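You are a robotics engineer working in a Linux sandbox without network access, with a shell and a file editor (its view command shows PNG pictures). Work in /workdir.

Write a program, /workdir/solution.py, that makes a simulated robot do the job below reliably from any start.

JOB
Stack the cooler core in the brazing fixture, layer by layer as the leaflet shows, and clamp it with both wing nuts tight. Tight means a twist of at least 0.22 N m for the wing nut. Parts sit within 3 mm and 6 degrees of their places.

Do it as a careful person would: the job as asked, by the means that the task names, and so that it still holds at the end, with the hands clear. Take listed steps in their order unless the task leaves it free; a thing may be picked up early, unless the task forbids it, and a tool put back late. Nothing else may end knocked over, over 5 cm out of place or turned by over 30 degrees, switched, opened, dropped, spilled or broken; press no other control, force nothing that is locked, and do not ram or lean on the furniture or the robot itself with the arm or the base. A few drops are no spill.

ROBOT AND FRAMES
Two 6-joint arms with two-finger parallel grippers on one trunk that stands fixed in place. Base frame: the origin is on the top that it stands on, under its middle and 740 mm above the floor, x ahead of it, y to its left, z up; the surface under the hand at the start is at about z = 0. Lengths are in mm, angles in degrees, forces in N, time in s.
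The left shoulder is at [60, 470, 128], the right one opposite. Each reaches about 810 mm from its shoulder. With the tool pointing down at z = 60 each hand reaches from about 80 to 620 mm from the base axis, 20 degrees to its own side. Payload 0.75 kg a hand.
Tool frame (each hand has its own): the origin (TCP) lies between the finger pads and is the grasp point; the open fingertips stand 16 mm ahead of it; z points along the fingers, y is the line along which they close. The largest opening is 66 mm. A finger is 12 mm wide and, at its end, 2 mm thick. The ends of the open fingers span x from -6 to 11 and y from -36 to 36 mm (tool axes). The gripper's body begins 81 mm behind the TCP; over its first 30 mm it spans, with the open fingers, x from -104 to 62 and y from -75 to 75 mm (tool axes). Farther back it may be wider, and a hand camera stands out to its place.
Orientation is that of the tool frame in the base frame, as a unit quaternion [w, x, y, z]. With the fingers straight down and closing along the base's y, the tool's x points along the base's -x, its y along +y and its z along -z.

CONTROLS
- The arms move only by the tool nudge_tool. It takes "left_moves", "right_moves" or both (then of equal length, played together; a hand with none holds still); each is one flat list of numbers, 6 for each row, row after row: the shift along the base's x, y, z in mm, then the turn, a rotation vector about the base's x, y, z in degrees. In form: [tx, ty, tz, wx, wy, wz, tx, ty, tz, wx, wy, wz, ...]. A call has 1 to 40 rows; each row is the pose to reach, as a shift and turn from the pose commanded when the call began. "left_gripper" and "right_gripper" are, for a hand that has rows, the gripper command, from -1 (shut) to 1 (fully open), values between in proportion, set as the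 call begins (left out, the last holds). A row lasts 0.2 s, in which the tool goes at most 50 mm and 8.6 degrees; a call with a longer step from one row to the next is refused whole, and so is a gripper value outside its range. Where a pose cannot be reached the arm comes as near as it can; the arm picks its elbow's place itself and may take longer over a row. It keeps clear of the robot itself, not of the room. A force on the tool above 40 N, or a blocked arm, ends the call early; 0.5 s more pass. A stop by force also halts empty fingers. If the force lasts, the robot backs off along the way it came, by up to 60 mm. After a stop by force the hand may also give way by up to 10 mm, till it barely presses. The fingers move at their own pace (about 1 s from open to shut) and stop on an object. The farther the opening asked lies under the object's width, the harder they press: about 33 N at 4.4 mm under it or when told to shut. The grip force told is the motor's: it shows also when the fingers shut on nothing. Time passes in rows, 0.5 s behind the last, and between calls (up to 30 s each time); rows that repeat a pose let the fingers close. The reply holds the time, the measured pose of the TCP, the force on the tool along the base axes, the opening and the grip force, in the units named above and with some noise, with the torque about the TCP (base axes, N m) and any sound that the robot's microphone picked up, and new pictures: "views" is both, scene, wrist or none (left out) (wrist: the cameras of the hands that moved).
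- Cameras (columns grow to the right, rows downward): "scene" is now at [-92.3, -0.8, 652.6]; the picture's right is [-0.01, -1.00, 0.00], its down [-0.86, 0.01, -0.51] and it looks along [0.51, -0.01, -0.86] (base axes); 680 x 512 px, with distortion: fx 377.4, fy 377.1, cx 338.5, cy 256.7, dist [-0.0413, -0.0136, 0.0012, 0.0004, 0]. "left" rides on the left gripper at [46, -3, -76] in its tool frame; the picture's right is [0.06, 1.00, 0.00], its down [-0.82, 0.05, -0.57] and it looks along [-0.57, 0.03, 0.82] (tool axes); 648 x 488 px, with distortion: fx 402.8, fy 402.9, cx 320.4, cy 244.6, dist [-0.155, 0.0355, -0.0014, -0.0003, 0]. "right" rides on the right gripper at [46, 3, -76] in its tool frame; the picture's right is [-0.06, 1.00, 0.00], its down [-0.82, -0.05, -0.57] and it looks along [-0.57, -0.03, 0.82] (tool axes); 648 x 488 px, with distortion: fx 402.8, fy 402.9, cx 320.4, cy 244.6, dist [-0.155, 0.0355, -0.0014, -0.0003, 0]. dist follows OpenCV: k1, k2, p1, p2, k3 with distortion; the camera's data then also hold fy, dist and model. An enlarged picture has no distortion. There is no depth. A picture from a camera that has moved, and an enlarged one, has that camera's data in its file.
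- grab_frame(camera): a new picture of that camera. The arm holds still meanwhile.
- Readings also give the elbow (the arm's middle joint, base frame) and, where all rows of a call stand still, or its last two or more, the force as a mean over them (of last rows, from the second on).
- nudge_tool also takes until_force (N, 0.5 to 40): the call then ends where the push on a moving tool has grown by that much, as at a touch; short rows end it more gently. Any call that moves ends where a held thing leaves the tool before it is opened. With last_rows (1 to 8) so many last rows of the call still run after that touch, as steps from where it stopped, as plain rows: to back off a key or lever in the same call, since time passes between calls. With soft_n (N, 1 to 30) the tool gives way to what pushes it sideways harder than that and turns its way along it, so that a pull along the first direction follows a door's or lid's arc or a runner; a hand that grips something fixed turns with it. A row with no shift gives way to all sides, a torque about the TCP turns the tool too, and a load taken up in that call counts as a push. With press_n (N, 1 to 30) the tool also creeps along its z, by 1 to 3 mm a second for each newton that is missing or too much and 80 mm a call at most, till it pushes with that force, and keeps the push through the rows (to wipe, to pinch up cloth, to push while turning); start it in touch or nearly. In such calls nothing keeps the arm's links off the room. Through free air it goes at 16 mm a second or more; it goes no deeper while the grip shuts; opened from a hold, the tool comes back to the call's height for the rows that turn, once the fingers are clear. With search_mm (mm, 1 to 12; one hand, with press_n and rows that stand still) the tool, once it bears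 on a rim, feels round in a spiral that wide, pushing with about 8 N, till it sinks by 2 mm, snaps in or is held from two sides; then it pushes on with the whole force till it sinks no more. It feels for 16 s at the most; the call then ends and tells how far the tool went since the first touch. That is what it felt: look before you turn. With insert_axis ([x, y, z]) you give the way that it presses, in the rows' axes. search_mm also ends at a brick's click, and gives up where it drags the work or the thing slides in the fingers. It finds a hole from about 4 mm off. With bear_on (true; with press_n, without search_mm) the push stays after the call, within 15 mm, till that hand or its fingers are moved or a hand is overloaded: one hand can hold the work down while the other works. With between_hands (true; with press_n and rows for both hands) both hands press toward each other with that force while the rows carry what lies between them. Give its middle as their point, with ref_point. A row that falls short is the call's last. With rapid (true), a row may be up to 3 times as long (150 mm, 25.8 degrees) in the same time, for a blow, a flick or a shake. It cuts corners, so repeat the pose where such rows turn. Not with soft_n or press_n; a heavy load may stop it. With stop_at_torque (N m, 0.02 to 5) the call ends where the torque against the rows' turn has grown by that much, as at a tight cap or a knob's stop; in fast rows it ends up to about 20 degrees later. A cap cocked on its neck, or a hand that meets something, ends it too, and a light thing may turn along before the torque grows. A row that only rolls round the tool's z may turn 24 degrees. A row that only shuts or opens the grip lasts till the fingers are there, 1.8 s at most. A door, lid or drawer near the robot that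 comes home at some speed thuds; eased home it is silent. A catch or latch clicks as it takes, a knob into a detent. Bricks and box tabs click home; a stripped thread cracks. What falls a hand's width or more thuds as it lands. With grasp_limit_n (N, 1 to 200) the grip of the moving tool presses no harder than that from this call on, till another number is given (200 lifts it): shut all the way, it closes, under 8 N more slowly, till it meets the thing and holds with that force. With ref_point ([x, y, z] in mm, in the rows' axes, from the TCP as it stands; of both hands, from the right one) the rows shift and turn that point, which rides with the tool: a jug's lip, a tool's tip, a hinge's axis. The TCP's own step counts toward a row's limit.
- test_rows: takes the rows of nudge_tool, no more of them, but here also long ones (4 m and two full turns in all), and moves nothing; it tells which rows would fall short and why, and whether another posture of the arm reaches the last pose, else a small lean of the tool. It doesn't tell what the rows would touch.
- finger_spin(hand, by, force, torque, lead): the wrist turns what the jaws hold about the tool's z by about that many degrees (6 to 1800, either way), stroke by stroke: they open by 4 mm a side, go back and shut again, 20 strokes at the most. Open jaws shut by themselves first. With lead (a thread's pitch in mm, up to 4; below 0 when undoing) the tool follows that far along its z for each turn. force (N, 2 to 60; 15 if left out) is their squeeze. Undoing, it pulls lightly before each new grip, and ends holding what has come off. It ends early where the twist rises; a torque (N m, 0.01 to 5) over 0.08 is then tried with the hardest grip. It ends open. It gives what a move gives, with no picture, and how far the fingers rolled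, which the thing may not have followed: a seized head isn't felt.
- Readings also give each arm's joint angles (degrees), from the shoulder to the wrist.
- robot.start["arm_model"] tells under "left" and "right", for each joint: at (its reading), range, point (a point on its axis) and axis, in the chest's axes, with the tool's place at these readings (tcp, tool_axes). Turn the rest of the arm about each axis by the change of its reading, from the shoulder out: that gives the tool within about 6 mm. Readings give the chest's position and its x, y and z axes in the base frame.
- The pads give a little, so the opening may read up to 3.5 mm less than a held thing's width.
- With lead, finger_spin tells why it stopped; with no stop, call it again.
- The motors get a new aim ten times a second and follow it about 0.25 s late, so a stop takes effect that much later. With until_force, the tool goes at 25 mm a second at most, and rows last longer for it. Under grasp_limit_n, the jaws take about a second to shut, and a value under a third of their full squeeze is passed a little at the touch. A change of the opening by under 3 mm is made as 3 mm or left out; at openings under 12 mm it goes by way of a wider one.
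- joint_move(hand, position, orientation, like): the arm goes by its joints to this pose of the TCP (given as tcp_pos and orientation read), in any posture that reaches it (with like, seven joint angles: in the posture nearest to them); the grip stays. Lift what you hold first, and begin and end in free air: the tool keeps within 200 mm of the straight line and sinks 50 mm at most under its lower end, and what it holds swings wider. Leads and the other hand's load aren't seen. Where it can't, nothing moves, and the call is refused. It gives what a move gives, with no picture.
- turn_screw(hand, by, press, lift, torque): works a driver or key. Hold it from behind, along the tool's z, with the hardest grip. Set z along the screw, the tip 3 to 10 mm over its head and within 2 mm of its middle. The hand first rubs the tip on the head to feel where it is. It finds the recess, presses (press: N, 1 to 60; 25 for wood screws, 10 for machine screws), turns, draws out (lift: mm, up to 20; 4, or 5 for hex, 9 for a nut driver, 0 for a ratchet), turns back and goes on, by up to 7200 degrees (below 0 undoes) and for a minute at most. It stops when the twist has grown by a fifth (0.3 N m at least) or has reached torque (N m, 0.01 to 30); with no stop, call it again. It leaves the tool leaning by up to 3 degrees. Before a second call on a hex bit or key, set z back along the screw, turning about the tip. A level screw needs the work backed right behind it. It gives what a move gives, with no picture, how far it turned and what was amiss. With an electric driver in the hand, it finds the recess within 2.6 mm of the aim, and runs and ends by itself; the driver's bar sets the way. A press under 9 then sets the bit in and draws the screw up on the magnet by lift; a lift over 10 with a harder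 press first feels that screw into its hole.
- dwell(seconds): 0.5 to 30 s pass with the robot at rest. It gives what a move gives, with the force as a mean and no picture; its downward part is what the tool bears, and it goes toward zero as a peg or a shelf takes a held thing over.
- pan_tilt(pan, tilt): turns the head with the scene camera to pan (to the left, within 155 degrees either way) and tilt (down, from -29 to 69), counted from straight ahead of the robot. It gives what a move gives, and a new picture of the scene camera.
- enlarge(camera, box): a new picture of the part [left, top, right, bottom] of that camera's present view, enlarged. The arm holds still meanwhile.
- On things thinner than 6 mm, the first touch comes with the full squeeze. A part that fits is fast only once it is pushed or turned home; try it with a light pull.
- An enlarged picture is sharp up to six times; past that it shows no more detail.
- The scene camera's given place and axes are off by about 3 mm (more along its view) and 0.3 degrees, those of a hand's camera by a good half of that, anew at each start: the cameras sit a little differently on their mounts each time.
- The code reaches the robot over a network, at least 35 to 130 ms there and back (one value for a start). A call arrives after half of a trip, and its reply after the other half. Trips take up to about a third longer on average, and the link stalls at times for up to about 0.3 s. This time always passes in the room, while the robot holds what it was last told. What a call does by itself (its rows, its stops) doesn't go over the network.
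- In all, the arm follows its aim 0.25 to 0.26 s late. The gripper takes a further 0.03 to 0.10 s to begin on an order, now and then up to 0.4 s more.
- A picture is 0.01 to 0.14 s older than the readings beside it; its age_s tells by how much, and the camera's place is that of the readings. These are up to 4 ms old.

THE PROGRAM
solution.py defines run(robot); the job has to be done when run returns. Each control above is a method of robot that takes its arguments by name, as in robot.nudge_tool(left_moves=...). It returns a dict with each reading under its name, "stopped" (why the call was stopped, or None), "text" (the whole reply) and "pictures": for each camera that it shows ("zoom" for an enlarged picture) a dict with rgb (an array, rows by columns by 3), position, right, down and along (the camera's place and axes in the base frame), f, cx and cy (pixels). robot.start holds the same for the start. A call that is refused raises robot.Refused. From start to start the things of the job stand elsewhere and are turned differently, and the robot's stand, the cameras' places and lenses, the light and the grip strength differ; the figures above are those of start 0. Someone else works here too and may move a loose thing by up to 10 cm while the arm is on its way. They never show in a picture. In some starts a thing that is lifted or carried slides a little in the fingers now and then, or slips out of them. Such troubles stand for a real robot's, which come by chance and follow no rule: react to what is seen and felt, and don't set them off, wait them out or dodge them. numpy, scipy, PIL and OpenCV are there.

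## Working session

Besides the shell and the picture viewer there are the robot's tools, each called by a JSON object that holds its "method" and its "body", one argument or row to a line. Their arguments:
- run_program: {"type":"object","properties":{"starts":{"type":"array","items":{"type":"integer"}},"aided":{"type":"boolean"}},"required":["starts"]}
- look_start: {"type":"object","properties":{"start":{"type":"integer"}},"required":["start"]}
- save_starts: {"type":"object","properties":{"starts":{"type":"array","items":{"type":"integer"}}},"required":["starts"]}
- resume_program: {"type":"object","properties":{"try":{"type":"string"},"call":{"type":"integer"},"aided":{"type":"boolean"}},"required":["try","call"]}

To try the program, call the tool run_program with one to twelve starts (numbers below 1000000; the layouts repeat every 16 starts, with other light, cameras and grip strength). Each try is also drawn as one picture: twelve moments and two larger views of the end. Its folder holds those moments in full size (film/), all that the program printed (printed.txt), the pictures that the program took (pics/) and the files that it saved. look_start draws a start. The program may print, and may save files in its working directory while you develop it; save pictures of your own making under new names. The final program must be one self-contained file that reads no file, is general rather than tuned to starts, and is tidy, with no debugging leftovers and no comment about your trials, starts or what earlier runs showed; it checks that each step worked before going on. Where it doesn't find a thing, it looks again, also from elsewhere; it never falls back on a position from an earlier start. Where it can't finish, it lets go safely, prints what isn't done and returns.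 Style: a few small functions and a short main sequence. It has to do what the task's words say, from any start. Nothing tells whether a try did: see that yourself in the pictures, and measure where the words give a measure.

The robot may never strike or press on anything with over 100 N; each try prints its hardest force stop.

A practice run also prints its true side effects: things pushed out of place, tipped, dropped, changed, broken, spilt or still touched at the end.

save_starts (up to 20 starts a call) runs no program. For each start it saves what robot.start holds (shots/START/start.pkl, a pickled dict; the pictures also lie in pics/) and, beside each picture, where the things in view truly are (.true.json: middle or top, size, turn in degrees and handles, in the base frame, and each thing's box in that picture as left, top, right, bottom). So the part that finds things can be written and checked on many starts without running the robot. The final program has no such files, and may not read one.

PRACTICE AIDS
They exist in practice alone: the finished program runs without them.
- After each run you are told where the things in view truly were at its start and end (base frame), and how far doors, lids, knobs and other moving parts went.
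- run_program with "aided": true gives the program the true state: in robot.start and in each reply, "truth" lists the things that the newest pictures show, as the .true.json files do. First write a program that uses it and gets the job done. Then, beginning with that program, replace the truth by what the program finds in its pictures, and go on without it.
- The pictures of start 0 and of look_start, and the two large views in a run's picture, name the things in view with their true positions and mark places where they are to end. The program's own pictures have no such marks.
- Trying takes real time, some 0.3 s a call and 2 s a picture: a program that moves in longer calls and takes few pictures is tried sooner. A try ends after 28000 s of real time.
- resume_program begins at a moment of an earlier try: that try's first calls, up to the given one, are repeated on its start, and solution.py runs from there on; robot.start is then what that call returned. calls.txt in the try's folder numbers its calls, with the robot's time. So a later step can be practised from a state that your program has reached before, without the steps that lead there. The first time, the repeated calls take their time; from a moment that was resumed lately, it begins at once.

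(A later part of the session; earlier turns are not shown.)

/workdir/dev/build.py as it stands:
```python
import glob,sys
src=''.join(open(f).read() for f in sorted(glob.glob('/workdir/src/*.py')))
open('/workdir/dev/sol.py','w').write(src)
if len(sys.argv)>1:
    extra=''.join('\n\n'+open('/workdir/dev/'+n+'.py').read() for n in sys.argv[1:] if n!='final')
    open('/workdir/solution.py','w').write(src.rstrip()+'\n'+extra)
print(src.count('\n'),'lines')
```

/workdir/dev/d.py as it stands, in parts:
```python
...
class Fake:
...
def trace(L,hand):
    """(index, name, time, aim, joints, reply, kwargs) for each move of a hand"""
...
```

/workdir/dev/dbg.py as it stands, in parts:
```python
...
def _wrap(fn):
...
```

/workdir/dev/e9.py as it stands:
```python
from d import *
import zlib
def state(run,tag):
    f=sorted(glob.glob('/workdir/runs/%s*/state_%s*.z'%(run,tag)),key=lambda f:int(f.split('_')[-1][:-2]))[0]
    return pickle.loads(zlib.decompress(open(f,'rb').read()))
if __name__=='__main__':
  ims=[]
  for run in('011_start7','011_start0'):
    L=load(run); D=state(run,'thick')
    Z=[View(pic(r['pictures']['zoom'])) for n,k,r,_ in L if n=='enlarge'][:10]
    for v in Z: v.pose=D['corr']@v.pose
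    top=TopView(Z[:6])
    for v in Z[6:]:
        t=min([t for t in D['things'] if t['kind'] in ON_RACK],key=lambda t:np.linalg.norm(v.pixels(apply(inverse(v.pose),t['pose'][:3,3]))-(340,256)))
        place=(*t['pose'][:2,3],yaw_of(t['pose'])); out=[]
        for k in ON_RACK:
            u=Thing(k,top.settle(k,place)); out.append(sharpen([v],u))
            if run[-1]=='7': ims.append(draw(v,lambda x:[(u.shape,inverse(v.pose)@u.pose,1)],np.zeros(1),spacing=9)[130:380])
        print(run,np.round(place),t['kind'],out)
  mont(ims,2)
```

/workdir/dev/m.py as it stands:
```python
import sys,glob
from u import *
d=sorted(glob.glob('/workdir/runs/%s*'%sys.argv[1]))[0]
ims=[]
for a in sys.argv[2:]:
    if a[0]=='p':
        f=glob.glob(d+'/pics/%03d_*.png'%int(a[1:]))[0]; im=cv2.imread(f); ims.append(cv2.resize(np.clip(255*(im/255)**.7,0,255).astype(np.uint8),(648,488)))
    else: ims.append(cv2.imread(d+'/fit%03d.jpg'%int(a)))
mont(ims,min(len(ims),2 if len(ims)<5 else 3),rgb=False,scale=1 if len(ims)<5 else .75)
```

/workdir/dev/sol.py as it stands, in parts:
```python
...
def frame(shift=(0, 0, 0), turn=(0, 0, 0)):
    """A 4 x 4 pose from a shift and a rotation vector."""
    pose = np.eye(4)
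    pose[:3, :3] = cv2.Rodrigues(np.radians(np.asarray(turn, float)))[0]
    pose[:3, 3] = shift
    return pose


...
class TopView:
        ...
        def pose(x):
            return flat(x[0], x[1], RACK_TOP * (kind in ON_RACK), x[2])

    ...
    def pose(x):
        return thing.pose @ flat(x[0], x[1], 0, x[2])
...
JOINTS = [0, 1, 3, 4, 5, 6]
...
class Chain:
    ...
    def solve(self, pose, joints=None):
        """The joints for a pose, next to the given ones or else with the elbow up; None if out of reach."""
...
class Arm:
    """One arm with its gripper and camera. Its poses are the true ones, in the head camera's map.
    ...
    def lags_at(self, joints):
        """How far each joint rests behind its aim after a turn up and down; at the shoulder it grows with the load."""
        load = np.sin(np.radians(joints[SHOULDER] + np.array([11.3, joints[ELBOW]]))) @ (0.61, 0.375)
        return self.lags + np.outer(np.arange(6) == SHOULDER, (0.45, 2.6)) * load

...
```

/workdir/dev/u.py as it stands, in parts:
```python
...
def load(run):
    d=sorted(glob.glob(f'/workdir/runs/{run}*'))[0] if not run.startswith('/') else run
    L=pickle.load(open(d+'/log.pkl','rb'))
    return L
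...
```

```bash
cd /workdir/dev; cat d.py | head -30; cat > e11.py <<'E'
from d import *
L=load(sys.argv[1]); a,b=int(sys.argv[2]),int(sys.argv[3])
for i in range(a,min(b+1,len(L))):
    n,k,r,_=L[i]
    for h in('left','right'):
        if h+'_moves' in k:
            R=np.array(k[h+'_moves']).reshape(-1,6)
            print(i,h[0],len(R),'last',R[-1],'| pos',r[h+'_tcp_pos'],'F',r[h+'_wrist_force'],'T',r[h+'_torque'],'gap',r[h+'_finger_gap'],r[h+'_grasp_force'],r['stopped'] or '')
    if n!='nudge_tool': print(i,n,k if n!='joint_move' else '')
E
python3 e11.py 012_start7 78 106; python3 e11.py 012_start0 72 86
```

```text
import numpy as np, cv2, pickle, glob, sys, time
from u import load,pic,mont,plot
from sol import *
import sol
def draw(view,scene,x,scale=1,spacing=5,box=None):
    im=view.image.copy(); im[view.open==0]*=(1,.7,.7); im=np.clip(im*min(2.0,max(1,110/im.mean())),0,255).astype(np.uint8)
    im=cv2.resize(im,None,fx=scale,fy=scale,interpolation=cv2.INTER_CUBIC)
    p,n,_,o=expected_edges(view,scene,x,spacing)
    if len(p):
        e,c=view.nearest_edges(p,n,2)
        for u,ee,cc in zip(p,e,c): cv2.circle(im,tuple(np.round(((u+.5)*scale-.5)*16).astype(int)),11,(0,255,0) if abs(ee)<1.2 and cc>.4 else (255,0,0),-1,cv2.LINE_AA,4)
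    if box is not None: im=im[int(box[1]*scale):int(box[3]*scale),int(box[0]*scale):int(box[2]*scale)]
    return im
def tiles(i):
    L=load('00%d_start%d'%(4 if i<8 else 5,i))
    return [View(pic(r['pictures']['zoom'])) for n,k,r,c in L if n=='enlarge'],[r['truth'] for n,k,r,c in L if n=='pan_tilt'][0]
NAMES={'thick side plate':'thick plate','thin parting sheet':'thin sheet'}
def true_things(tr):
    out=[]
    for t in tr:
        k=NAMES.get(t['name'],t['name'])
        if k in SIZES: out.append(Thing(k,flat(*t['centre'][:2],t['foot_top_z'][0],t['yaw']+(90 if k=='wing nut' else 0))))
    return out
class Fake:
    def __init__(s,L): s.start=dict(L[0][2]); s.start['pictures']={k:pic(v) for k,v in s.start['pictures'].items()}
def trace(L,hand):
    """(index, name, time, aim, joints, reply, kwargs) for each move of a hand"""
    a=Arm(Fake(L),hand); cmd=a.chain.pose(a.joints); out=[]; aim=a.joints
    for i,(n,k,r,_) in enumerate(L):
        if 'refused' in r or hand+'_tcp_pos' not in r: continue
78 grab_frame {'camera': 'right'}
79 r 5 last [  0.06  -0.   -12.1    0.05   0.    -0.08] | pos [434.7, -126.5, 47.2] F [-5.0, -5.3, -1.5] T [-0.01, -0.06, 0.02] gap 66.1 0.0 
80 r 8 last [  0.88   0.59 -18.18   0.    -0.03  -0.12] | pos [435.2, -125.7, 27.4] F [2.5, 4.1, -0.3] T [-0.16, 0.09, -0.02] gap 66.1 0.0 
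81 r 5 last [ 0.03  0.09  0.52 -0.14 -0.    0.04] | pos [436.1, -124.8, 28.7] F [5.5, 6.8, 0.7] T [-0.11, 0.1, 0.02] gap 66.1 0.1 
82 r 5 last [-0.21 -0.46  0.04 -0.13  0.1   0.04] | pos [435.8, -125.4, 28.8] F [0.8, -0.3, -0.8] T [0.09, -0.16, 0.03] gap 66.1 0.0 
83 r 5 last [-0.18 -0.13  0.05 -0.02  0.05 -0.06] | pos [435.7, -125.6, 28.8] F [0.8, 1.2, -1.0] T [0.1, -0.08, 0.01] gap 66.1 0.0 
84 r 2 last [0. 0. 0. 0. 0. 0.] | pos [435.9, -125.9, 28.6] F [7.5, 7.0, 2.9] T [-0.26, 0.1, 0.01] gap 53.5 25.7 
85 r 8 last [-0.48 -0.93 29.77  0.01 -0.05  0.09] | pos [435.0, -126.7, 56.3] F [0.7, 0.7, -2.6] T [-0.02, -0.04, 0.0] gap 53.5 26.0 
86 r 10 last [-2.71 -2.64 83.93 -0.09  0.2   0.15] | pos [434.7, -128.1, 140.7] F [0.6, 0.7, -2.2] T [-0.04, -0.01, 0.03] gap 53.5 25.9 
87 r 20 last [-67.01  94.55  -7.56   4.69  -1.75 -86.28] | pos [368.0, -37.0, 141.0] F [-8.1, -11.8, -4.0] T [-0.23, 0.04, 0.02] gap 53.5 25.7 
88 r 20 last [-106.48   86.63    1.27    4.18    8.07  -98.77] | pos [262.9, 50.7, 141.4] F [-5.0, -11.0, -2.6] T [-0.16, 0.01, 0.01] gap 53.5 25.8 
89 r 6 last [-1.01 -2.19  9.49  0.53 -0.22 -0.96] | pos [261.9, 52.0, 141.5] F [-2.2, -3.0, -3.5] T [0.2, -0.02, 0.0] gap 53.5 26.2 
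90 grab_frame {'camera': 'right'}
91 r 6 last [ -0.12  10.44 -24.56   0.87   0.06   0.03] | pos [259.9, 61.2, 117.9] F [4.4, 11.1, 2.1] T [-0.21, -0.01, 0.01] gap 53.5 26.0 
92 r 5 last [ 0.24  0.11 -0.49  0.08 -0.1  -0.05] | pos [260.5, 60.8, 113.9] F [0.3, -0.3, -2.8] T [0.15, -0.01, 0.03] gap 53.5 25.9 
93 r 5 last [ 0.26  0.1   1.37  0.1  -0.09  0.16] | pos [260.5, 60.5, 114.4] F [0.9, 3.0, -1.1] T [-0.17, 0.03, 0.05] gap 53.5 25.2 
94 r 5 last [-0.1   0.38  1.11  0.16  0.05 -0.03] | pos [260.3, 60.7, 115.4] F [0.3, -1.0, -1.6] T [-0.12, 0.03, -0.01] gap 53.5 25.8 
95 r 5 last [ 0.05  0.32  0.59  0.09 -0.1   0.01] | pos [261.5, 62.3, 117.8] F [1.5, 2.5, -2.8] T [0.12, 0.03, 0.0] gap 53.5 25.5 
96 r 5 last [-0.17 -0.14 -0.24 -0.01  0.08 -0.01] | pos [259.5, 61.1, 119.0] F [-2.4, -5.9, -3.2] T [0.02, 0.03, -0.02] gap 53.5 25.7 
97 grab_frame {'camera': 'right'}
98 enlarge {'camera': 'scene', 'box': [236, 232, 365, 329]}
99 r 5 last [-0.02  0.71 -0.78  0.15  0.15  0.03] | pos [259.9, 61.5, 117.3] F [-3.9, -9.9, -3.8] T [0.19, -0.07, -0.02] gap 53.5 25.3 
100 r 5 last [ 0.1   0.11  0.82  0.14 -0.13 -0.01] | pos [260.1, 62.0, 117.7] F [1.4, 4.7, -0.7] T [-0.18, 0.07, 0.01] gap 53.5 25.7 
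101 r 5 last [ 0.05  0.14  0.37  0.03 -0.06  0.06] | pos [259.8, 62.3, 117.8] F [1.0, 3.1, 0.2] T [-0.17, 0.05, 0.03] gap 53.5 25.8 
102 r 5 last [-0.   -0.17 -0.49 -0.1  -0.08 -0.01] | pos [260.0, 61.8, 117.3] F [-4.2, -9.4, -5.3] T [0.2, -0.02, -0.02] gap 53.5 26.0 
103 r 5 last [-0.01  0.09  0.31  0.08 -0.02  0.03] | pos [260.3, 62.3, 118.7] F [-3.7, -8.2, -4.1] T [0.2, -0.01, -0.02] gap 53.5 26.0 
104 r 20 last [ -0.08   1.09 -98.24  -2.33   0.38   0.03] | pos [261.1, 63.5, 38.3] F [1.3, 2.2, 4.5] T [-0.27, 0.21, -0.03] gap 53.5 25.7 
105 r 1 last [ 1.75  2.8  14.82  1.5  -0.44 -0.3 ] | pos [260.6, 63.4, 37.3] F [-2.8, -5.0, -1.9] T [0.0, -0.06, -0.04] gap 53.5 26.2 
106 r 5 last [-0.06 -0.33 -1.55 -0.2   0.09 -0.08] | pos [260.8, 63.5, 38.4] F [-1.9, -5.4, -0.2] T [-0.06, 0.14, 0.07] gap 53.5 26.0 
72 r 12 last [-168.53    2.3    -4.71   -5.48    0.87   -0.16] | pos [246.6, -158.9, 141.9] F [2.0, 2.2, 0.7] T [-0.04, 0.08, 0.02] gap 66.0 0.0 
73 grab_frame {'camera': 'right'}
74 r 10 last [  1.25   1.52 -82.98  -0.19  -0.14  -0.31] | pos [246.2, -160.7, 59.5] F [-1.7, -1.7, -1.3] T [0.12, -0.11, 0.04] gap 66.0 0.0 
75 grab_frame {'camera': 'right'}
76 r 5 last [  0.35   0.95 -13.88   0.04  -0.01  -0.12] | pos [246.3, -159.3, 44.9] F [-2.0, -1.6, -0.9] T [0.09, -0.13, 0.03] gap 66.0 0.0 
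77 r 8 last [  0.42   0.3  -18.06  -0.01  -0.13  -0.12] | pos [245.9, -160.0, 26.2] F [0.4, -1.7, -0.9] T [-0.05, 0.05, -0.07] gap 66.0 0.0 
78 r 5 last [ 0.03  0.37 -0.38  0.06 -0.08  0.02] | pos [245.8, -159.5, 26.4] F [0.0, 0.6, -0.5] T [-0.12, 0.14, -0.02] gap 66.0 0.1 
79 r 5 last [ 0.22  0.02  0.23 -0.03 -0.22 -0.03] | pos [246.1, -158.7, 26.5] F [0.5, 0.5, -0.3] T [-0.12, 0.11, -0.02] gap 66.0 0.0 
80 r 5 last [ 0.15 -0.19  0.17 -0.09 -0.05 -0.01] | pos [247.0, -158.9, 26.4] F [-0.4, -0.8, -1.5] T [0.11, 0.02, -0.03] gap 66.0 0.0 
81 r 2 last [0. 0. 0. 0. 0. 0.] | pos [247.0, -158.9, 26.5] F [2.7, 2.4, 1.7] T [-0.3, 0.24, -0.01] gap 53.5 22.5 
82 r 8 last [-0.35 -0.25 30.22  0.11 -0.01  0.16] | pos [246.4, -158.8, 54.2] F [1.0, 0.4, -3.3] T [0.09, -0.01, 0.06] gap 53.5 22.4 
83 r 10 last [-2.07 -1.87 84.76 -0.14  0.28  0.3 ] | pos [245.4, -159.6, 140.2] F [-0.8, -1.0, -2.3] T [-0.13, 0.09, 0.01] gap 53.5 22.5 
84 r 20 last [ 16.55 119.9   10.39   2.04  -1.59 -86.51] | pos [263.1, -40.7, 152.7] F [-4.0, -8.1, -3.7] T [0.12, -0.12, 0.01] gap 53.5 22.2 
85 r 20 last [-13.41 101.   -11.45   1.59   6.31 -92.3 ] | pos [254.0, 45.5, 144.6] F [-0.9, -1.8, -0.6] T [0.04, -0.04, 0.02] gap 0.7 0.1 stopped in row 13 (right hand): the held thing left the tool; the commanded pose is now the measured one
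```

```bash
cd /workdir/dev; python3 m.py 012_start7 25 26 27 28; ls ../runs/012_start7/film; grep -v fit ../runs/012_start0/trace.txt | head -40
```

```text
00_0s.png
01_16s.png
02_35s.png
03_53s.png
04_70s.png
05_91s.png
06_104s.png
07_125s.png
08_143s.png
09_168s.png
10_188s.png
11_214s.png
survey @13 t17 missing []
  lower z39 [-0.9 -1.5 -0.6 -0.2  0.2  0.1] @54
  top 16.0
  lower z39 [-0.4  0.3 -2.1 -0.2  0.2 -0. ] @59
  top 15.8
  lower z42 [-0.7 -0.9 -1.1 -0.1 -0.   0.1] @64
  top 13.3
  lower z42 [-0.8 -0.4 -1.5  0.   0.2  0.1] @69
  top 13.1
== thick plate @71 t155
 take right thick plate [ 245.5 -164.7   12. ] yaw 90 hold [0.  0.  0.4] lean 5 @71 t155
  lower z42 [ 0.1 -1.2  1.4 -0.1 -0.  -0. ] @74
  top 15.7
  lower z11 [-0.6 -0.6 -0.5 -0.2  0.   0. ] @77
  trim z11 [ 0.6  0.6 -0.3 -0.  -0.4  0.1] @80
 took gap 53.5 force 22.5 @83 t177
  @85 nudge_tool stopped: stopped in row 13 (right hand): the held thing left the tool; the commanded pose is now the measured one stopped in row 13 (right hand): the held thing left the tool; the commanded pose is now the measured one
Traceback (most recent call last):
  File "solution.py", line 1337, in run
    try: fn(_Rec(robot))
         ~~^^^^^^^^^^^^^
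  File "solution.py", line 1347, in _exp
    try: stack_core(bench)
         ~~~~~~~~~~^^^^^^^
  File "solution.py", line 1261, in stack_core
    stack_part(bench, kind, way, level, crowded=layer is NARROW and count > 0)
    ~~~~~~~~~~^^^^^^^^^^^^^^^^^^^^^^^^^^^^^^^^^^^^^^^^^^^^^^^^^^^^^^^^^^^^^^^^
  File "solution.py", line 1308, in g
    r=fn(*a,**k)
  File "solution.py", line 1239, in stack_part
    line_up(bench, arm, raised(entry, STUD_TOP + 1 - level))
    ~~~~~~~^^^^^^^^^^^^^^^^^^^^^^^^^^^^^^^^^^^^^^^^^^^^^^^^^
  File "solution.py", line 1221, in line_up
    approach(bench, arm, pose @ inverse(arm.grip))
    ~~~~~~~~^^^^^^^^^^^^^^^^^^^^^^^^^^^^^^^^^^^^^^
  File "solution.py", line 1062, in approach
    arm.travel(bench.hover(arm, pose))
    ~~~~~~~~~~^^^^^^^^^^^^^^^^^^^^^^^^
  File "solution.py", line 785, in travel
    self.follow(self.swing(self.joints, self.need(goal)), **options)
```

View /workdir/v.png

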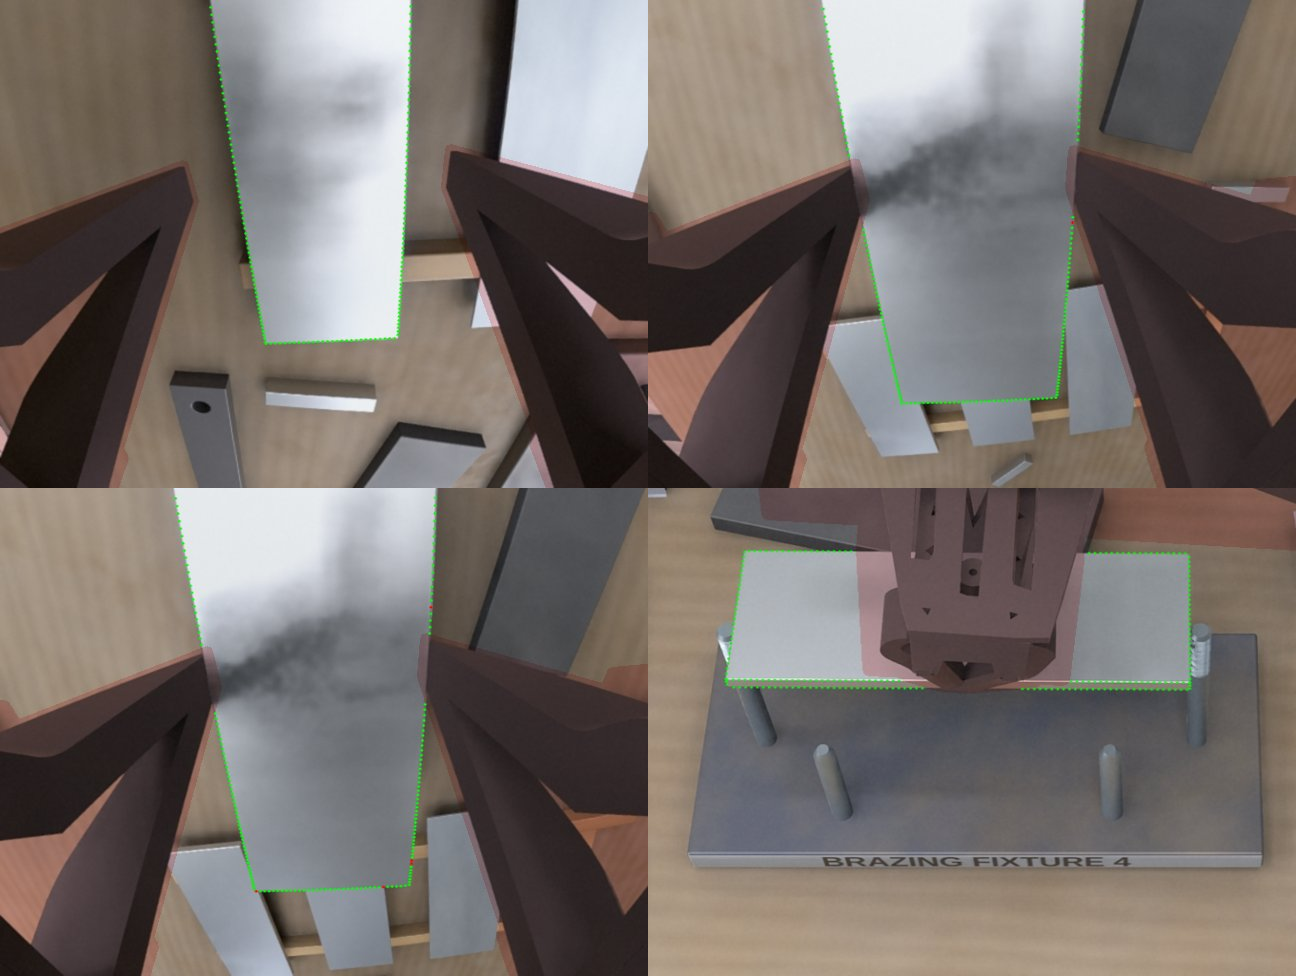

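```bash
cd /workdir/dev; sed -n 30,60p d.py; cat > e12.py <<'E'
from d import *
L=load(sys.argv[1]); a,b=int(sys.argv[2]),int(sys.argv[3]); hand=sys.argv[4]
arm=Arm(Fake(L),hand); prev=None
T=trace(L,hand)
for t in T[1] if isinstance(T,tuple) else T:
    i,n,tm,aim,j,r,k=t
    if a<=i<=b and hand+'_moves' in k: print(i,'j',j.round(1),'dj',(j-prev),'lag',j-aim,'F',r[hand+'_wrist_force'])
    prev=j
print(arm.lags_at(j).T)
from e9 import state
D=state(sys.argv[1],'end'); 
for A in D['arms']:
    if A['hand']==hand: arm.lags=A['lags']; print(arm.lags_at(j).T)
E
python3 e12.py 012_start7 78 106 right
```

```text
        if 'refused' in r or hand+'_tcp_pos' not in r: continue
        if n=='joint_move' and k['hand']==hand: cmd=frame(k['position']); cmd[:3,:3]=Rotation.from_quat(np.roll(k['orientation'],-1)).as_matrix()
        elif hand+'_moves' in k:
            row=np.array(k[hand+'_moves'][-6:]); c=frame(turn=row[3:])@cmd; c[:3,3]=cmd[:3,3]+row[:3]; cmd=c
        elif n!='dwell': continue
        a.read(r); aim=a.chain.solve(cmd,a.joints); out.append((i,n,r['time'],aim,a.joints,r,k))
    return out
79 j [ 43.6  37.9  68.   -2.9  77.5 -52.6] dj [-0.01  0.21  1.76 -0.03 -2.01 -0.03] lag [ 0.05  1.41  0.43 -0.1   0.11 -0.1 ] F [-5.0, -5.3, -1.5]
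80 j [ 43.6  39.4  69.2  -2.9  74.8 -52.3] dj [ 0.01  1.51  1.21  0.   -2.7   0.34] lag [ 0.08  1.64  0.34 -0.05  0.01 -0.  ] F [2.5, 4.1, -0.3]
81 j [ 43.6  39.4  68.9  -2.9  74.9 -52.3] dj [-0.01  0.02 -0.31  0.05  0.08 -0.06] lag [ 0.02  1.6   0.23  0.1  -0.16 -0.08] F [5.5, 6.8, 0.7]
82 j [ 43.6  39.4  68.9  -2.9  75.1 -52.3] dj [-0.01 -0.02  0.02 -0.05  0.16  0.04] lag [ 0.03  1.56  0.29  0.06 -0.17  0.02] F [0.8, -0.3, -0.8]
83 j [ 43.6  39.4  68.9  -2.9  75.1 -52.3] dj [-0.01  0.   -0.   -0.    0.06 -0.  ] lag [ 0.02  1.58  0.27  0.04 -0.15 -0.03] F [0.8, 1.2, -1.0]
84 j [ 43.6  39.4  69.   -3.   75.1 -52.3] dj [-0.02 -0.01  0.06 -0.06 -0.06 -0.  ] lag [ 0.01  1.57  0.33 -0.02 -0.22 -0.03] F [7.5, 7.0, 2.9]
85 j [ 43.5  37.6  66.6  -2.8  79.5 -52.4] dj [-0.03 -1.73 -2.36  0.15  4.44 -0.15] lag [-0.    1.74  0.43  0.12 -0.09  0.16] F [0.7, 0.7, -2.6]
86 j [ 43.5  35.1  54.8  -2.9  94.1 -53.4] dj [ -0.04  -2.55 -11.77  -0.09  14.65  -1.  ] lag [-0.01  1.75  0.35 -0.08  0.13  0.07] F [0.6, 0.7, -2.2]
87 j [54.6 37.9 49.7 -0.2 92.4 43.9] dj [11.16  2.82 -5.15  2.7  -1.78 97.36] lag [-0.16  0.2   1.43 -0.25 -0.23 -0.34] F [-8.1, -11.8, -4.0]
88 j [ 67.6  41.9  42.7   3.1  91.  156.1] dj [ 12.95   3.96  -7.02   3.3   -1.37 112.19] lag [-0.18  0.61  0.76 -0.19  0.19 -0.34] F [-5.0, -11.0, -2.6]
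89 j [ 67.7  42.2  42.1   3.1  91.3 157.3] dj [ 0.15  0.32 -0.61 -0.01  0.3   1.21] lag [-0.08  2.17 -0.3  -0.09  0.34 -0.14] F [-2.2, -3.0, -3.5]
91 j [ 68.1  43.4  44.5   3.6  86.9 157.4] dj [ 0.36  1.17  2.44  0.51 -4.44  0.08] lag [-0.    1.8   0.12  0.06  0.24 -0.1 ] F [4.4, 11.1, 2.1]
92 j [ 68.1  43.3  45.3   3.4  86.1 157.8] dj [-0.01 -0.03  0.82 -0.16 -0.73  0.42] lag [-0.02  1.85  0.69 -0.03 -0.21  0.27] F [0.3, -0.3, -2.8]
93 j [ 68.1  43.3  45.3   3.4  86.3 157.5] dj [-0.01 -0.02 -0.06  0.    0.13 -0.32] lag [-0.02  1.86  0.83 -0.01 -0.19  0.13] F [0.9, 3.0, -1.1]
94 j [ 68.1  43.3  45.1   3.4  86.4 157.5] dj [ 0.03 -0.02 -0.16 -0.01  0.12  0.02] lag [ 0.02  1.87  0.83 -0.12 -0.12  0.12] F [0.3, -1.0, -1.6]
95 j [ 68.1  43.2  44.7   3.3  86.2 157.5] dj [-0.01 -0.03 -0.36 -0.11 -0.22 -0.  ] lag [-0.02  1.85  0.54 -0.17 -0.31  0.1 ] F [1.5, 2.5, -2.8]
96 j [ 68.1  43.3  44.4   3.7  87.  157.4] dj [ 0.    0.03 -0.3   0.4   0.84 -0.06] lag [-0.01  1.92  0.13  0.16  0.57  0.04] F [-2.4, -5.9, -3.2]
99 j [ 68.1  43.2  44.9   3.7  86.4 157.5] dj [-0.02 -0.07  0.46  0.01 -0.59  0.01] lag [ 0.01  1.74  0.63 -0.04  0.13  0.12] F [-3.9, -9.9, -3.8]
100 j [ 68.1  43.2  44.8   3.7  86.3 157.5] dj [ 0.01  0.   -0.07 -0.04 -0.09  0.01] lag [ 0.    1.88  0.43 -0.    0.2   0.11] F [1.4, 4.7, -0.7]
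101 j [ 68.1  43.2  44.8   3.7  86.3 157.5] dj [ 0.04  0.01 -0.03  0.01 -0.02  0.02] lag [0.03 1.89 0.47 0.05 0.16 0.17] F [1.0, 3.1, 0.2]
102 j [ 68.1  43.2  45.    3.6  86.2 157.5] dj [-0.   -0.06  0.2  -0.1  -0.08 -0.  ] lag [-0.01  1.82  0.6   0.06  0.1   0.13] F [-4.2, -9.4, -5.3]
103 j [ 68.1  43.2  44.7   3.5  86.4 157.5] dj [-0.    0.04 -0.33 -0.02  0.15  0.01] lag [-0.01  1.92  0.22  0.03  0.32  0.17] F [-3.7, -8.2, -4.1]
104 j [ 68.3  45.8  55.3   3.2  73.4 157. ] dj [  0.14   2.58  10.63  -0.35 -12.93  -0.5 ] lag [-0.11  0.16  0.18  0.09  0.09  0.17] F [1.3, 2.2, 4.5]
105 j [ 68.3  45.9  55.3   3.3  73.5 156.9] dj [ 0.01  0.09  0.02  0.09  0.01 -0.06] lag [ 0.    1.5   0.62  0.05 -0.   -0.07] F [-2.8, -5.0, -1.9]
106 j [ 68.3  46.   54.8   3.2  74.  157.2] dj [ 0.01  0.15 -0.51 -0.09  0.54  0.3 ] lag [ 0.02  1.48  0.15 -0.04  0.47  0.15] F [-1.9, -5.4, -0.2]
[[-0.12  0.35  0.   -0.12 -0.2  -0.15]
 [ 0.18  2.84  0.75  0.2   0.15  0.2 ]]
[[-0.1   0.26  0.06 -0.08  0.24 -0.04]
 [ 0.1   2.98  0.73  0.18  0.27  0.22]]
```

```bash
cd /workdir/dev; cat > e13.py <<'E'
from d import *
L=load(sys.argv[1]); a,b=int(sys.argv[2]),int(sys.argv[3]); hand=sys.argv[4]
arm=Arm(Fake(L),hand); prev=None
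T=trace(L,hand)
for t in T:
    i,n,tm,aim,j,r,k=t
    if a<=i<=b and hand+'_moves' in k:
        R=np.array(k[hand+'_moves']).reshape(-1,6); c0=arm.chain.pose(paim)
        def A(row):
            c=frame(turn=row[3:])@c0; c[:3,3]=c0[:3,3]+row[:3]; return arm.chain.solve(c,j)
        taut=A(R[-2]) if len(R)>1 else aim
        print(i,'t%.1f'%tm,'dj',(j-prev),'j-taut',j-taut,'j-slack',j-aim,'raw',np.array(r[hand+'_joint angles'])[JOINTS]-j)
    prev=j; paim=aim
E
python3 e13.py 012_start7 79 106 right; grep -c . ../runs/012_start7/calls.txt; python3 - <<'E'
import sys; sys.path.insert(0,'/workdir/dev')
from u import *
L=load('012_start7'); print(L[96][2]['text']); print(L[104][2]['text'])
E
```

```text
79 t163.9 dj [-0.01  0.21  1.76 -0.03 -2.01 -0.03] j-taut [-0.04  0.24 -0.13 -0.1   0.27 -0.22] j-slack [ 0.05  1.41  0.43 -0.1   0.11 -0.1 ] raw [ 0.01  0.04  0.01  0.02 -0.02  0.02]
80 t166.1 dj [ 0.01  1.51  1.21  0.   -2.7   0.34] j-taut [ 0.08  0.43 -0.17 -0.05  0.17 -0.14] j-slack [ 0.08  1.64  0.34 -0.05  0.01 -0.  ] raw [-0.    0.03 -0.01  0.01 -0.02 -0.02]
81 t167.7 dj [-0.01  0.02 -0.31  0.05  0.08 -0.06] j-taut [ 0.02  1.6   0.73  0.26 -0.29 -0.08] j-slack [ 0.02  1.6   0.23  0.1  -0.16 -0.08] raw [ 0.01  0.01  0.   -0.03  0.01  0.03]
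82 t169.3 dj [-0.01 -0.02  0.02 -0.05  0.16  0.04] j-taut [ 0.03  1.56  0.29  0.25 -0.35  0.02] j-slack [ 0.03  1.56  0.29  0.06 -0.17  0.02] raw [ 0.02  0.03 -0.02  0.02 -0.05 -0.01]
83 t170.9 dj [-0.01  0.   -0.   -0.    0.06 -0.  ] j-taut [ 0.02  1.58  0.27  0.04 -0.36 -0.03] j-slack [ 0.02  1.58  0.27  0.04 -0.15 -0.03] raw [ 0.02  0.03 -0.02  0.02 -0.01 -0.01]
84 t172.3 dj [-0.02 -0.01  0.06 -0.06 -0.06 -0.  ] j-taut [ 0.01  1.57  0.33 -0.02 -0.22 -0.03] j-slack [ 0.01  1.57  0.33 -0.02 -0.22 -0.03] raw [ 0.04 -0.06  0.02 -0.02  0.05 -0.01]
85 t174.5 dj [-0.03 -1.73 -2.36  0.15  4.44 -0.15] j-taut [-0.    2.92  0.92 -0.07 -0.31  0.29] j-slack [-0.    1.74  0.43  0.12 -0.09  0.16] raw [ 0.07 -0.03 -0.02  0.03  0.01  0.04]
86 t177.2 dj [ -0.04  -2.55 -11.77  -0.09  14.65  -1.  ] j-taut [-0.01  2.95  0.87  0.09 -0.09  0.24] j-slack [-0.01  1.75  0.35 -0.08  0.13  0.07] raw [ 0.01  0.03 -0.04  0.02 -0.04  0.04]
87 t181.8 dj [11.16  2.82 -5.15  2.7  -1.78 97.36] j-taut [ 0.74  0.45  0.97 -0.03 -0.35  7.49] j-slack [-0.16  0.2   1.43 -0.25 -0.23 -0.34] raw [ 0.05  0.1   0.    0.02 -0.06 -0.01]
88 t186.4 dj [ 12.95   3.96  -7.02   3.3   -1.37 112.19] j-taut [-0.01  0.66  0.67 -0.15  0.17  1.13] j-slack [-0.18  0.61  0.76 -0.19  0.19 -0.34] raw [ 0.    0.04  0.03  0.02  0.01 -0.  ]
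89 t188.2 dj [ 0.15  0.32 -0.61 -0.01  0.3   1.21] j-taut [-0.16  0.9   0.21 -0.24  0.51 -0.31] j-slack [-0.08  2.17 -0.3  -0.09  0.34 -0.14] raw [ 0.05  0.02  0.04  0.03  0.   -0.01]
91 t190.3 dj [ 0.36  1.17  2.44  0.51 -4.44  0.08] j-taut [-0.11  0.59 -0.28 -0.1   0.48 -0.31] j-slack [-0.    1.8   0.12  0.06  0.24 -0.1 ] raw [-0.01  0.05 -0.01  0.03 -0.05  0.01]
92 t191.9 dj [-0.01 -0.03  0.82 -0.16 -0.73  0.42] j-taut [-0.02  1.85  0.3   0.12  0.04  0.05] j-slack [-0.02  1.85  0.69 -0.03 -0.21  0.27] raw [ 0.01 -0.02 -0.03 -0.01 -0.02 -0.01]
93 t193.5 dj [-0.01 -0.02 -0.06  0.    0.13 -0.32] j-taut [-0.02  1.86  1.11 -0.01 -0.37  0.29] j-slack [-0.02  1.86  0.83 -0.01 -0.19  0.13] raw [ 0.02  0.   -0.06 -0.01 -0.05  0.01]
94 t195.1 dj [ 0.03 -0.02 -0.16 -0.01  0.12  0.02] j-taut [ 0.02  1.87  1.2  -0.26 -0.34  0.12] j-slack [ 0.02  1.87  0.83 -0.12 -0.12  0.12] raw [-0.01  0.02 -0.01 -0.    0.02 -0.01]
95 t196.7 dj [-0.01 -0.03 -0.36 -0.11 -0.22 -0.  ] j-taut [-0.02  1.85  0.96 -0.17 -0.31  0.1 ] j-slack [-0.02  1.85  0.54 -0.17 -0.31  0.1 ] raw [-0.    0.05 -0.05  0.01 -0.06 -0.01]
96 t198.3 dj [ 0.    0.03 -0.3   0.4   0.84 -0.06] j-taut [-0.01  1.92 -0.27  0.    0.34  0.04] j-slack [-0.01  1.92  0.13  0.16  0.57  0.04] raw [-0.    0.02  0.06  0.01  0.    0.06]
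99 t200.5 dj [-0.02 -0.07  0.46  0.01 -0.59  0.01] j-taut [ 0.01  1.74  0.15 -0.04  0.24  0.12] j-slack [ 0.01  1.74  0.63 -0.04  0.13  0.12] raw [ 0.02 -0.01 -0.    0.   -0.01  0.04]
100 t202.1 dj [ 0.01  0.   -0.07 -0.04 -0.09  0.01] j-taut [ 0.    1.88  0.43 -0.    0.3   0.11] j-slack [ 0.    1.88  0.43 -0.    0.2   0.11] raw [ 0.01 -0.01 -0.03  0.05 -0.02  0.04]
101 t203.7 dj [ 0.04  0.01 -0.03  0.01 -0.02  0.02] j-taut [0.03 1.89 0.47 0.05 0.16 0.34] j-slack [0.03 1.89 0.47 0.05 0.16 0.17] raw [-0.03 -0.02 -0.    0.04  0.    0.02]
102 t205.3 dj [-0.   -0.06  0.2  -0.1  -0.08 -0.  ] j-taut [-0.01  1.82  0.16  0.19  0.1   0.13] j-slack [-0.01  1.82  0.6   0.06  0.1   0.13] raw [-0.03  0.04 -0.    0.04 -0.02  0.02]
103 t206.9 dj [-0.    0.04 -0.33 -0.02  0.15  0.01] j-taut [-0.01  1.92  0.22  0.03  0.32  0.17] j-slack [-0.01  1.92  0.22  0.03  0.32  0.17] raw [-0.02  0.    0.03 -0.04  0.03  0.02]
104 t211.5 dj [  0.14   2.58  10.63  -0.35 -12.93  -0.5 ] j-taut [-0.11  0.16  0.18  0.09  0.09  0.17] j-slack [-0.11  0.16  0.18  0.09  0.09  0.17] raw [ 0.04  0.02 -0.01  0.01 -0.04  0.02]
105 t212.3 dj [ 0.01  0.09  0.02  0.09  0.01 -0.06] j-taut [ 0.    1.5   0.62  0.05 -0.   -0.07] j-slack [ 0.    1.5   0.62  0.05 -0.   -0.07] raw [ 0.03  0.03 -0.03  0.02 -0.05 -0.03]
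106 t213.9 dj [ 0.01  0.15 -0.51 -0.09  0.54  0.3 ] j-taut [ 0.02  0.16  0.56 -0.04  0.39  0.  ] j-slack [ 0.02  1.48  0.15 -0.04  0.47  0.15] raw [ 0.01 -0.02 -0.01  0.01  0.   -0.03]
106
time: 198.3
left_tcp_pos: [231.6, 516.4, 260.8]
left_orientation: [0.017, 0.013, 1.0, -0.011]
left_wrist_force: [0.1, 0.9, 0.2]
left_torque: [0.0, 0.0, 0.0]
left_finger_gap: 66.1
left_grasp_force: 0.1
left_joint angles: [-17.0, -34.9, 0.0, 114.9, 1.7, 98.6, -18.2]
left_elbow: [-58.0, 434.2, 408.2]
right_tcp_pos: [259.5, 61.1, 119.0]
right_orientation: [-0.047, 0.702, 0.71, 0.029]
right_wrist_force: [-2.4, -5.9, -3.2]
right_torque: [0.02, 0.03, -0.02]
right_finger_gap: 53.5
right_grasp_force: 25.7
right_joint angles: [68.1, 43.3, 0.0, 44.5, 3.7, 87.0, 157.5]
right_elbow: [153.1, -239.0, 306.0]
right joints allow a turn about the tool's z of: [10.0, -330.0]
chest position: [-0.1, 0.2, 128.0]
chest axes: [[1.0, 0.0, 0.0], [0.0, 1.0, 0.0], [0.0, 0.0, 1.0]]
head pan, tilt: [0.0, 58.0]
time: 211.5
left_tcp_pos: [231.6, 516.4, 260.8]
left_orientation: [0.017, 0.013, 1.0, -0.011]
left_wrist_force: [0.6, 0.3, 1.1]
left_mean force: [-0.01, -0.04, -0.34]
left_torque: [-0.04, 0.02, -0.03]
left_finger_gap: 66.1
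left_grasp_force: 0.1
left_joint angles: [-17.0, -34.9, 0.0, 114.9, 1.7, 98.6, -18.2]
left_elbow: [-58.0, 434.2, 408.2]
right_tcp_pos: [261.1, 63.5, 38.3]
right_orientation: [-0.043, 0.703, 0.709, 0.033]
right_wrist_force: [1.3, 2.2, 4.5]
right_mean force: [1.27, 2.73, 4.31]
right_torque: [-0.27, 0.21, -0.03]
right_finger_gap: 53.5
right_grasp_force: 25.7
right_joint angles: [68.3, 45.8, 0.0, 55.3, 3.2, 73.4, 157.0]
right_elbow: [155.0, -232.1, 295.0]
right joints allow a turn about the tool's z of: [10.0, -330.0]
chest position: [-0.1, 0.2, 128.0]
chest axes: [[1.0, 0.0, 0.0], [0.0, 1.0, 0.0], [0.0, 0.0, 1.0]]
head pan, tilt: [0.0, 58.0]
```

```bash
cd /workdir/dev; grep -E "trim|take|took|lower" ../runs/011_start7/trace.txt ../runs/011_start0/trace.txt | cut -d: -f2- | head -60; python3 e13.py 011_start7 60 90 right | cut -c1-150
```

```text
  fit 4 @21 take_bearings q 0.78/821 s 0.78 x [ 2.  -0.3 -2.   2.2  1.3 -0.3]
  fit 5 @24 take_bearings q 0.87/344 s 0.86 x [-0.2  0.5 -0.1 -0.1 -0.1  0.1]
  fit 6 @27 take_bearings q 0.80/739 s 0.83 x [ 0.4  0.1  0.2 -0.1 -0.  -0. ]
  fit 7 @29 take_bearings q 0.74/684 s 0.61 x [-0.9 -0.2  0.1  0.   0.  -0. ]
  fit 8 @31 take_bearings q 0.89/587 s 0.91 x [ 0.3  0.2  0.4 -0.1 -0.  -0. ]
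  fit 9 @34 take_bearings q 0.83/385 s 0.81 x [-0.   0.6 -0.  -0.   0.   0. ]
  fit 10 @40 take_bearings q 0.93/617 s 0.85 x [ 2.4  3.   3.6  0.1 -1.3 -0.3]
  fit 11 @43 take_bearings q 0.86/258 s 0.80 x [-1.  -0.3 -0.1 -0.1 -0.  -0. ]
  fit 12 @46 take_bearings q 0.83/789 s 0.72 x [ 1.4 -0.1  1.6 -0.1  0.   0. ]
  fit 13 @48 take_bearings q 0.68/597 s 0.67 x [0.1 0.3 0.5 0.  0.  0.1]
  fit 14 @51 take_bearings q 0.72/160 s 0.71 x [-0.3 -0.1  0.   0.  -0.   0. ]
 take right thick plate [ 435.8 -128.2   12. ] yaw 96 hold [0.  0.  0.4] lean 5 @54 t114
  fit 15 @57 take_bearings q 0.91/626 s 0.89 x [-0.1  0.   0.1  0.1 -0.1  0. ]
  lower z42 [ 0.4 -0.3 -0.6 -0.1  0.  -0.1] @58
  fit 16 @59 take/hand thick plate q 1.00/131 s 0.99 x [ 0.6  0.  -0.8  0.  -0.   0.1]
  lower z12 [-0.1  0.7 -0.   0.1  0.1  0. ] @61
  trim z12 [ 0.4  0.2 -0.2 -0.1 -0.   0.1] @63
 took gap 53.5 force 25.6 @66 t138
  trim z99 [-0.  -0.   1.   0.1  0.1  0.1] @76
  trim z99 [-0.4  0.1  0.9  0.8  0.1  0.1] @83
  lower z15 [-0.6  0.3  1.4  0.2 -0.1 -0.1] @85
  trim z15 [ 0.2 -0.2  0.5  0.1 -0.3  0.1] @87
  lower z13 [-0.3  0.3  2.5  0.1 -0.   0.1] @88
 take right short bar [ 283.4 -289.3    0. ] yaw 142 hold [0. 0. 2.] lean 0 @92 t186
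  fit 21 @96 take_bearings q 0.49/317 s 0.54 x [ 0.3  0.3  0.2 -0.   0.  -0. ]
    take(bench, arm, thing, hold)
  File "solution.py", line 1093, in take
    lower(arm, raised(aimed @ hold.pose, LOOK_HEIGHT), 25, **arm.jaws(FULL_GAP))
  File "solution.py", line 1074, in lower
  fit 4 @21 take_bearings q 0.96/704 s 0.95 x [-2.2 -2.3 -0.8 -3.1 -1.6 -2. ]
  fit 5 @24 take_bearings q 0.87/275 s 0.81 x [ 0.8 -0.4  1.3  0.1  0.1  0.1]
  fit 6 @27 take_bearings q 0.92/742 s 0.88 x [ 0.5 -0.3 -0.2 -0.  -0.  -0. ]
  fit 7 @29 take_bearings q 0.94/639 s 0.89 x [-0.6 -0.1  0.3 -0.  -0.   0.1]
  fit 8 @31 take_bearings q 0.91/527 s 0.88 x [ 0.  -0.4 -0.1  0.   0.   0.1]
  fit 9 @34 take_bearings q 0.89/272 s 0.86 x [ 0.1 -0.2  0.3  0.  -0.  -0. ]
  fit 10 @40 take_bearings q 0.99/565 s 0.98 x [ 1.8  2.6  1.9  0.2 -1.9 -0.5]
  fit 11 @43 take_bearings q 0.95/334 s 0.95 x [-0.5 -0.2  0.4 -0.1 -0.1 -0. ]
  fit 12 @46 take_bearings q 0.98/744 s 0.98 x [ 1.7 -0.5  1.7 -0.   0.1  0.1]
  fit 13 @48 take_bearings q 0.97/509 s 0.96 x [ 0.3  0.2  0.2 -0.   0.1  0. ]
  fit 14 @51 take_bearings q 0.88/374 s 0.86 x [ 0.2  0.1  0.2 -0.  -0.   0. ]
 take right thick plate [ 247.7 -163.8   12. ] yaw 90 hold [0.  0.  0.4] lean 5 @54 t118
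  fit 15 @57 take_bearings q 0.96/598 s 0.92 x [0.1 0.  0.1 0.  0.  0. ]
  lower z42 [-1.3 -0.6  0.9  0.   0.1  0.3] @58
  fit 16 @59 take/hand thick plate q 1.00/126 s 0.99 x [ 0.7  0.1 -1.2  0.  -0.   0.1]
  lower z11 [-0.2  0.7 -1.  -0.   0.1  0.2] @61
  trim z11 [ 0.3  0.1 -0.7 -0.2  0.   0. ] @64
 took gap 53.5 force 22.0 @67 t143
  trim z98 [ 0.6  0.9  1.7 -0.1 -0.4  0. ] @77
  trim z97 [-0.2 -0.6 -1.  -0.2 -0.  -0.3] @84
  trim z97 [ 0.   0.3 -0.4 -0.1 -0.3  0.1] @87
  lower z13 [-0.2 -0.   1.7  0.  -0.1  0.2] @89
  trim z13 [-0.2 -0.1 -0.3  0.1 -0.1 -0.1] @90
  lower z13 [-0.3 -0.1 -0.1 -0.1 -0.  -0.1] @91
 take right short bar [ 128.7 -174.9    0. ] yaw 143 hold [0. 0. 2.] lean 0 @95 t192
  fit 23 @99 take_bearings q 0.72/92 s 0.74 x [ 0.2  0.1  0.1 -0.   0.   0. ]
  lower z32 [-0.3  2.   3.7  1.  -0.1 -0. ] @100
  fit 24 @101 take/hand short bar q 0.70/86 s 0.71 x [ 0.1  0.1 -0.1  0.   0.  -0.3]
  lower z2 [ 1.1  0.9  1.2  0.2 -0.2 -0.1] @103
  trim z2 [ 0.1  1.   0.2 -0.3  0.4 -0.3] @106
 took gap 53.1 force 17.3 @109 t226
60 t126.1 dj [ 0.06  0.82  1.12  0.15 -1.74  0.11] j-taut [-0.13  0.36 -0.09  0.04  0.13 -0.01] j-slack [-0.01  0.82  0.37 -0.06  0.15  0.11] raw [ 0.
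61 t128.3 dj [ 0.03  1.2   1.23 -0.   -2.67 -0.01] j-taut [ 0.01  0.43 -0.28  0.15  0.17 -0.14] j-slack [ 0.01  0.87  0.17  0.03  0.16 -0.04] raw [ 0.
62 t129.9 dj [-0.    0.01  0.   -0.21 -0.01  0.03] j-taut [ 0.    0.83  0.28  0.04 -0.05  0.03] j-slack [ 0.    0.83  0.28 -0.1  -0.03  0.03] raw [ 0.
63 t131.5 dj [ 0.01  0.    0.01  0.   -0.    0.  ] j-taut [ 0.01  0.82  0.29 -0.07 -0.12  0.01] j-slack [ 0.01  0.82  0.29 -0.07 -0.07  0.01] raw [ 0.
64 t132.9 dj [ 0.05  0.01 -0.01  0.04  0.13 -0.06] j-taut [ 0.06  0.83  0.29 -0.04  0.06 -0.06] j-slack [ 0.06  0.83  0.29 -0.04  0.06 -0.06] raw [-0.
65 t135.2 dj [-0.03 -0.24 -2.44  0.07  4.37 -0.17] j-taut [-0.03  2.9   0.88 -0.22 -0.15  0.27] j-slack [-0.03  2.47  0.4  -0.08 -0.09  0.16] raw [ 0.
66 t138.1 dj [ -0.01  -2.3  -13.25  -0.04  16.6   -1.07] j-taut [-0.01  2.75  0.91 -0.03 -0.02  0.3 ] j-slack [-0.01  2.15  0.4  -0.17  0.06  0.16] ra
67 t142.7 dj [11.17  1.93 -5.02  2.89 -2.18 97.06] j-taut [ 0.72  0.73  0.49  0.11 -0.07  7.28] j-slack [-0.18  0.54  0.88 -0.11  0.12 -0.56] raw [ 0.
68 t147.3 dj [ 12.98   2.79  -5.84   3.11  -2.51 112.55] j-taut [ 0.06  0.81  0.3  -0.12  0.54  1.29] j-slack [-0.11  0.77  0.37 -0.17  0.58 -0.18] ra
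69 t149.1 dj [ 0.2   0.01 -0.06 -0.   -0.09  1.27] j-taut [-0.05  0.76  0.38 -0.2   0.52 -0.08] j-slack [ 0.07  1.52 -0.14 -0.08  0.46  0.07] raw [-0.
71 t151.2 dj [ 0.12  1.72  2.29  0.2  -4.51 -0.02] j-taut [-0.15  0.61 -0.25 -0.18  0.43 -0.26] j-slack [-0.04  1.39  0.18 -0.06  0.29 -0.1 ] raw [ 0.
72 t152.9 dj [ 0.    0.02  0.3   0.26 -0.49  0.25] j-taut [ 0.    1.53 -0.3  -0.08  0.32 -0.04] j-slack [0.   1.53 0.13 0.03 0.16 0.15] raw [ 0.05  0.
73 t154.5 dj [ 0.01  0.01  0.16 -0.29 -0.01 -0.26] j-taut [ 0.01  1.51  0.3  -0.11 -0.05  0.12] j-slack [ 0.01  1.51  0.3  -0.2   0.09 -0.05] raw [ 0.
74 t156.1 dj [-0.01  0.03 -0.58  0.12  0.06  0.  ] j-taut [-0.    1.54  0.09 -0.2   0.22 -0.24] j-slack [-0.    1.54 -0.34 -0.14  0.22 -0.09] raw [ 0.
75 t157.7 dj [-0.01 -0.    0.57  0.18  0.3   0.25] j-taut [-0.01  1.5  -0.25  0.06  0.46 -0.04] j-slack [-0.01  1.5   0.09  0.06  0.46  0.13] raw [ 0.
76 t159.3 dj [ 0.04 -0.03 -0.37 -0.2  -0.04 -0.19] j-taut [ 0.04  1.47  0.19 -0.14  0.46  0.14] j-slack [ 0.04  1.47 -0.13 -0.21  0.3  -0.  ] raw [ 0.
79 t161.5 dj [-0.    0.02  0.61  0.12 -0.63  0.01] j-taut [ 0.12  1.48  0.54 -0.47 -0.1  -0.07] j-slack [ 0.12  1.48  0.54 -0.42 -0.28  0.06] raw [ 0.
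80 t163.1 dj [-0.02 -0.03  0.05  0.02  0.15 -0.01] j-taut [-0.02  1.47  0.74 -0.25 -0.3  -0.18] j-slack [-0.02  1.47  0.45 -0.25 -0.2  -0.06] raw [ 0.
81 t164.7 dj [ 0.    0.01 -0.15  0.15  0.05  0.  ] j-taut [ 0.    1.52  0.83 -0.11 -0.32  0.  ] j-slack [ 0.    1.52  0.45 -0.11 -0.18  0.  ] raw [ 0.
82 t166.3 dj [ 0.02  0.01 -0.11 -0.01  0.09  0.06] j-taut [ 0.02  1.51  0.84 -0.03 -0.03  0.06] j-slack [ 0.02  1.51  0.41 -0.13 -0.03  0.06] raw [ 0.
83 t168.0 dj [ 0.02 -0.02 -0.35 -0.1   0.16 -0.06] j-taut [ 0.02  1.48  0.63 -0.    0.04 -0.06] j-slack [ 0.02  1.48  0.18 -0.13  0.04 -0.06] raw [0.0
84 t172.6 dj [  0.19   2.75  10.54  -0.34 -12.7   -0.13] j-taut [-0.03  0.48 -0.27 -0.07  0.24  0.27] j-slack [-0.03  0.48 -0.27 -0.07  0.24  0.27] ra
85 t173.4 dj [-0.03 -0.03  0.3   0.04 -0.36 -0.02] j-taut [ 0.07  1.26  0.46 -0.16 -0.27  0.11] j-slack [ 0.07  1.26  0.46 -0.16 -0.27  0.11] raw [ 0.
86 t175.0 dj [ 0.01 -0.02  0.29  0.02 -0.23 -0.06] j-taut [ 0.04  1.38 -0.03  0.16  0.04 -0.01] j-slack [ 0.04  1.38  0.36  0.03 -0.08 -0.01] raw [ 0.
87 t176.6 dj [ 0.01  0.   -0.07 -0.31  0.    0.  ] j-taut [ 0.03  1.4   0.29 -0.    0.11  0.04] j-slack [ 0.03  1.4   0.29 -0.17 -0.04  0.04] raw [ 0.
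88 t178.2 dj [-0.04  0.19 -0.34  0.27  0.27 -0.09] j-taut [ 0.18  0.35  0.62 -0.29 -0.04  0.18] j-slack [ 0.18  0.35  0.62 -0.29 -0.04  0.18] raw [0.0
89 t180.2 dj [ 0.    0.01 -0.01  0.   -0.01  0.  ] j-taut [ 0.18  0.36  0.6  -0.29 -0.05  0.19] j-slack [ 0.18  0.36  0.6  -0.29 -0.05  0.19] raw [0.0
90 t183.7 dj [ -0.08  -0.66 -13.29  -0.12  15.23   0.51] j-taut [-0.05  1.86  0.6   0.   -0.15 -0.14] j-slack [-0.05  2.71  0.21 -0.15  0.02  0.02] ra
```

```bash
cd /workdir/dev; cat > x4.py <<'E'
def _exp(robot):
    def show(tag,r): print(tag,'t%.1f'%r['time'],r['right_tcp_pos'],np.array(r['right_joint angles'])[JOINTS],r['right_wrist_force'],r['right_torque'])
    show('start',robot.start)
    for k in range(8): show('dwell',robot.dwell(seconds=0.5+0.07*k))
    for k in range(6): show('zero',robot.nudge_tool(right_moves=[0]*6))
    for dz in (2,2,2,-2,-2,-2):
        show('dz %d'%dz,robot.nudge_tool(right_moves=[0,0,dz,0,0,0]))
        show('dwell',robot.dwell(seconds=0.5))
run=_wrap(_exp)
E
python3 build.py dbg x4
```

```text
1263 lines
```

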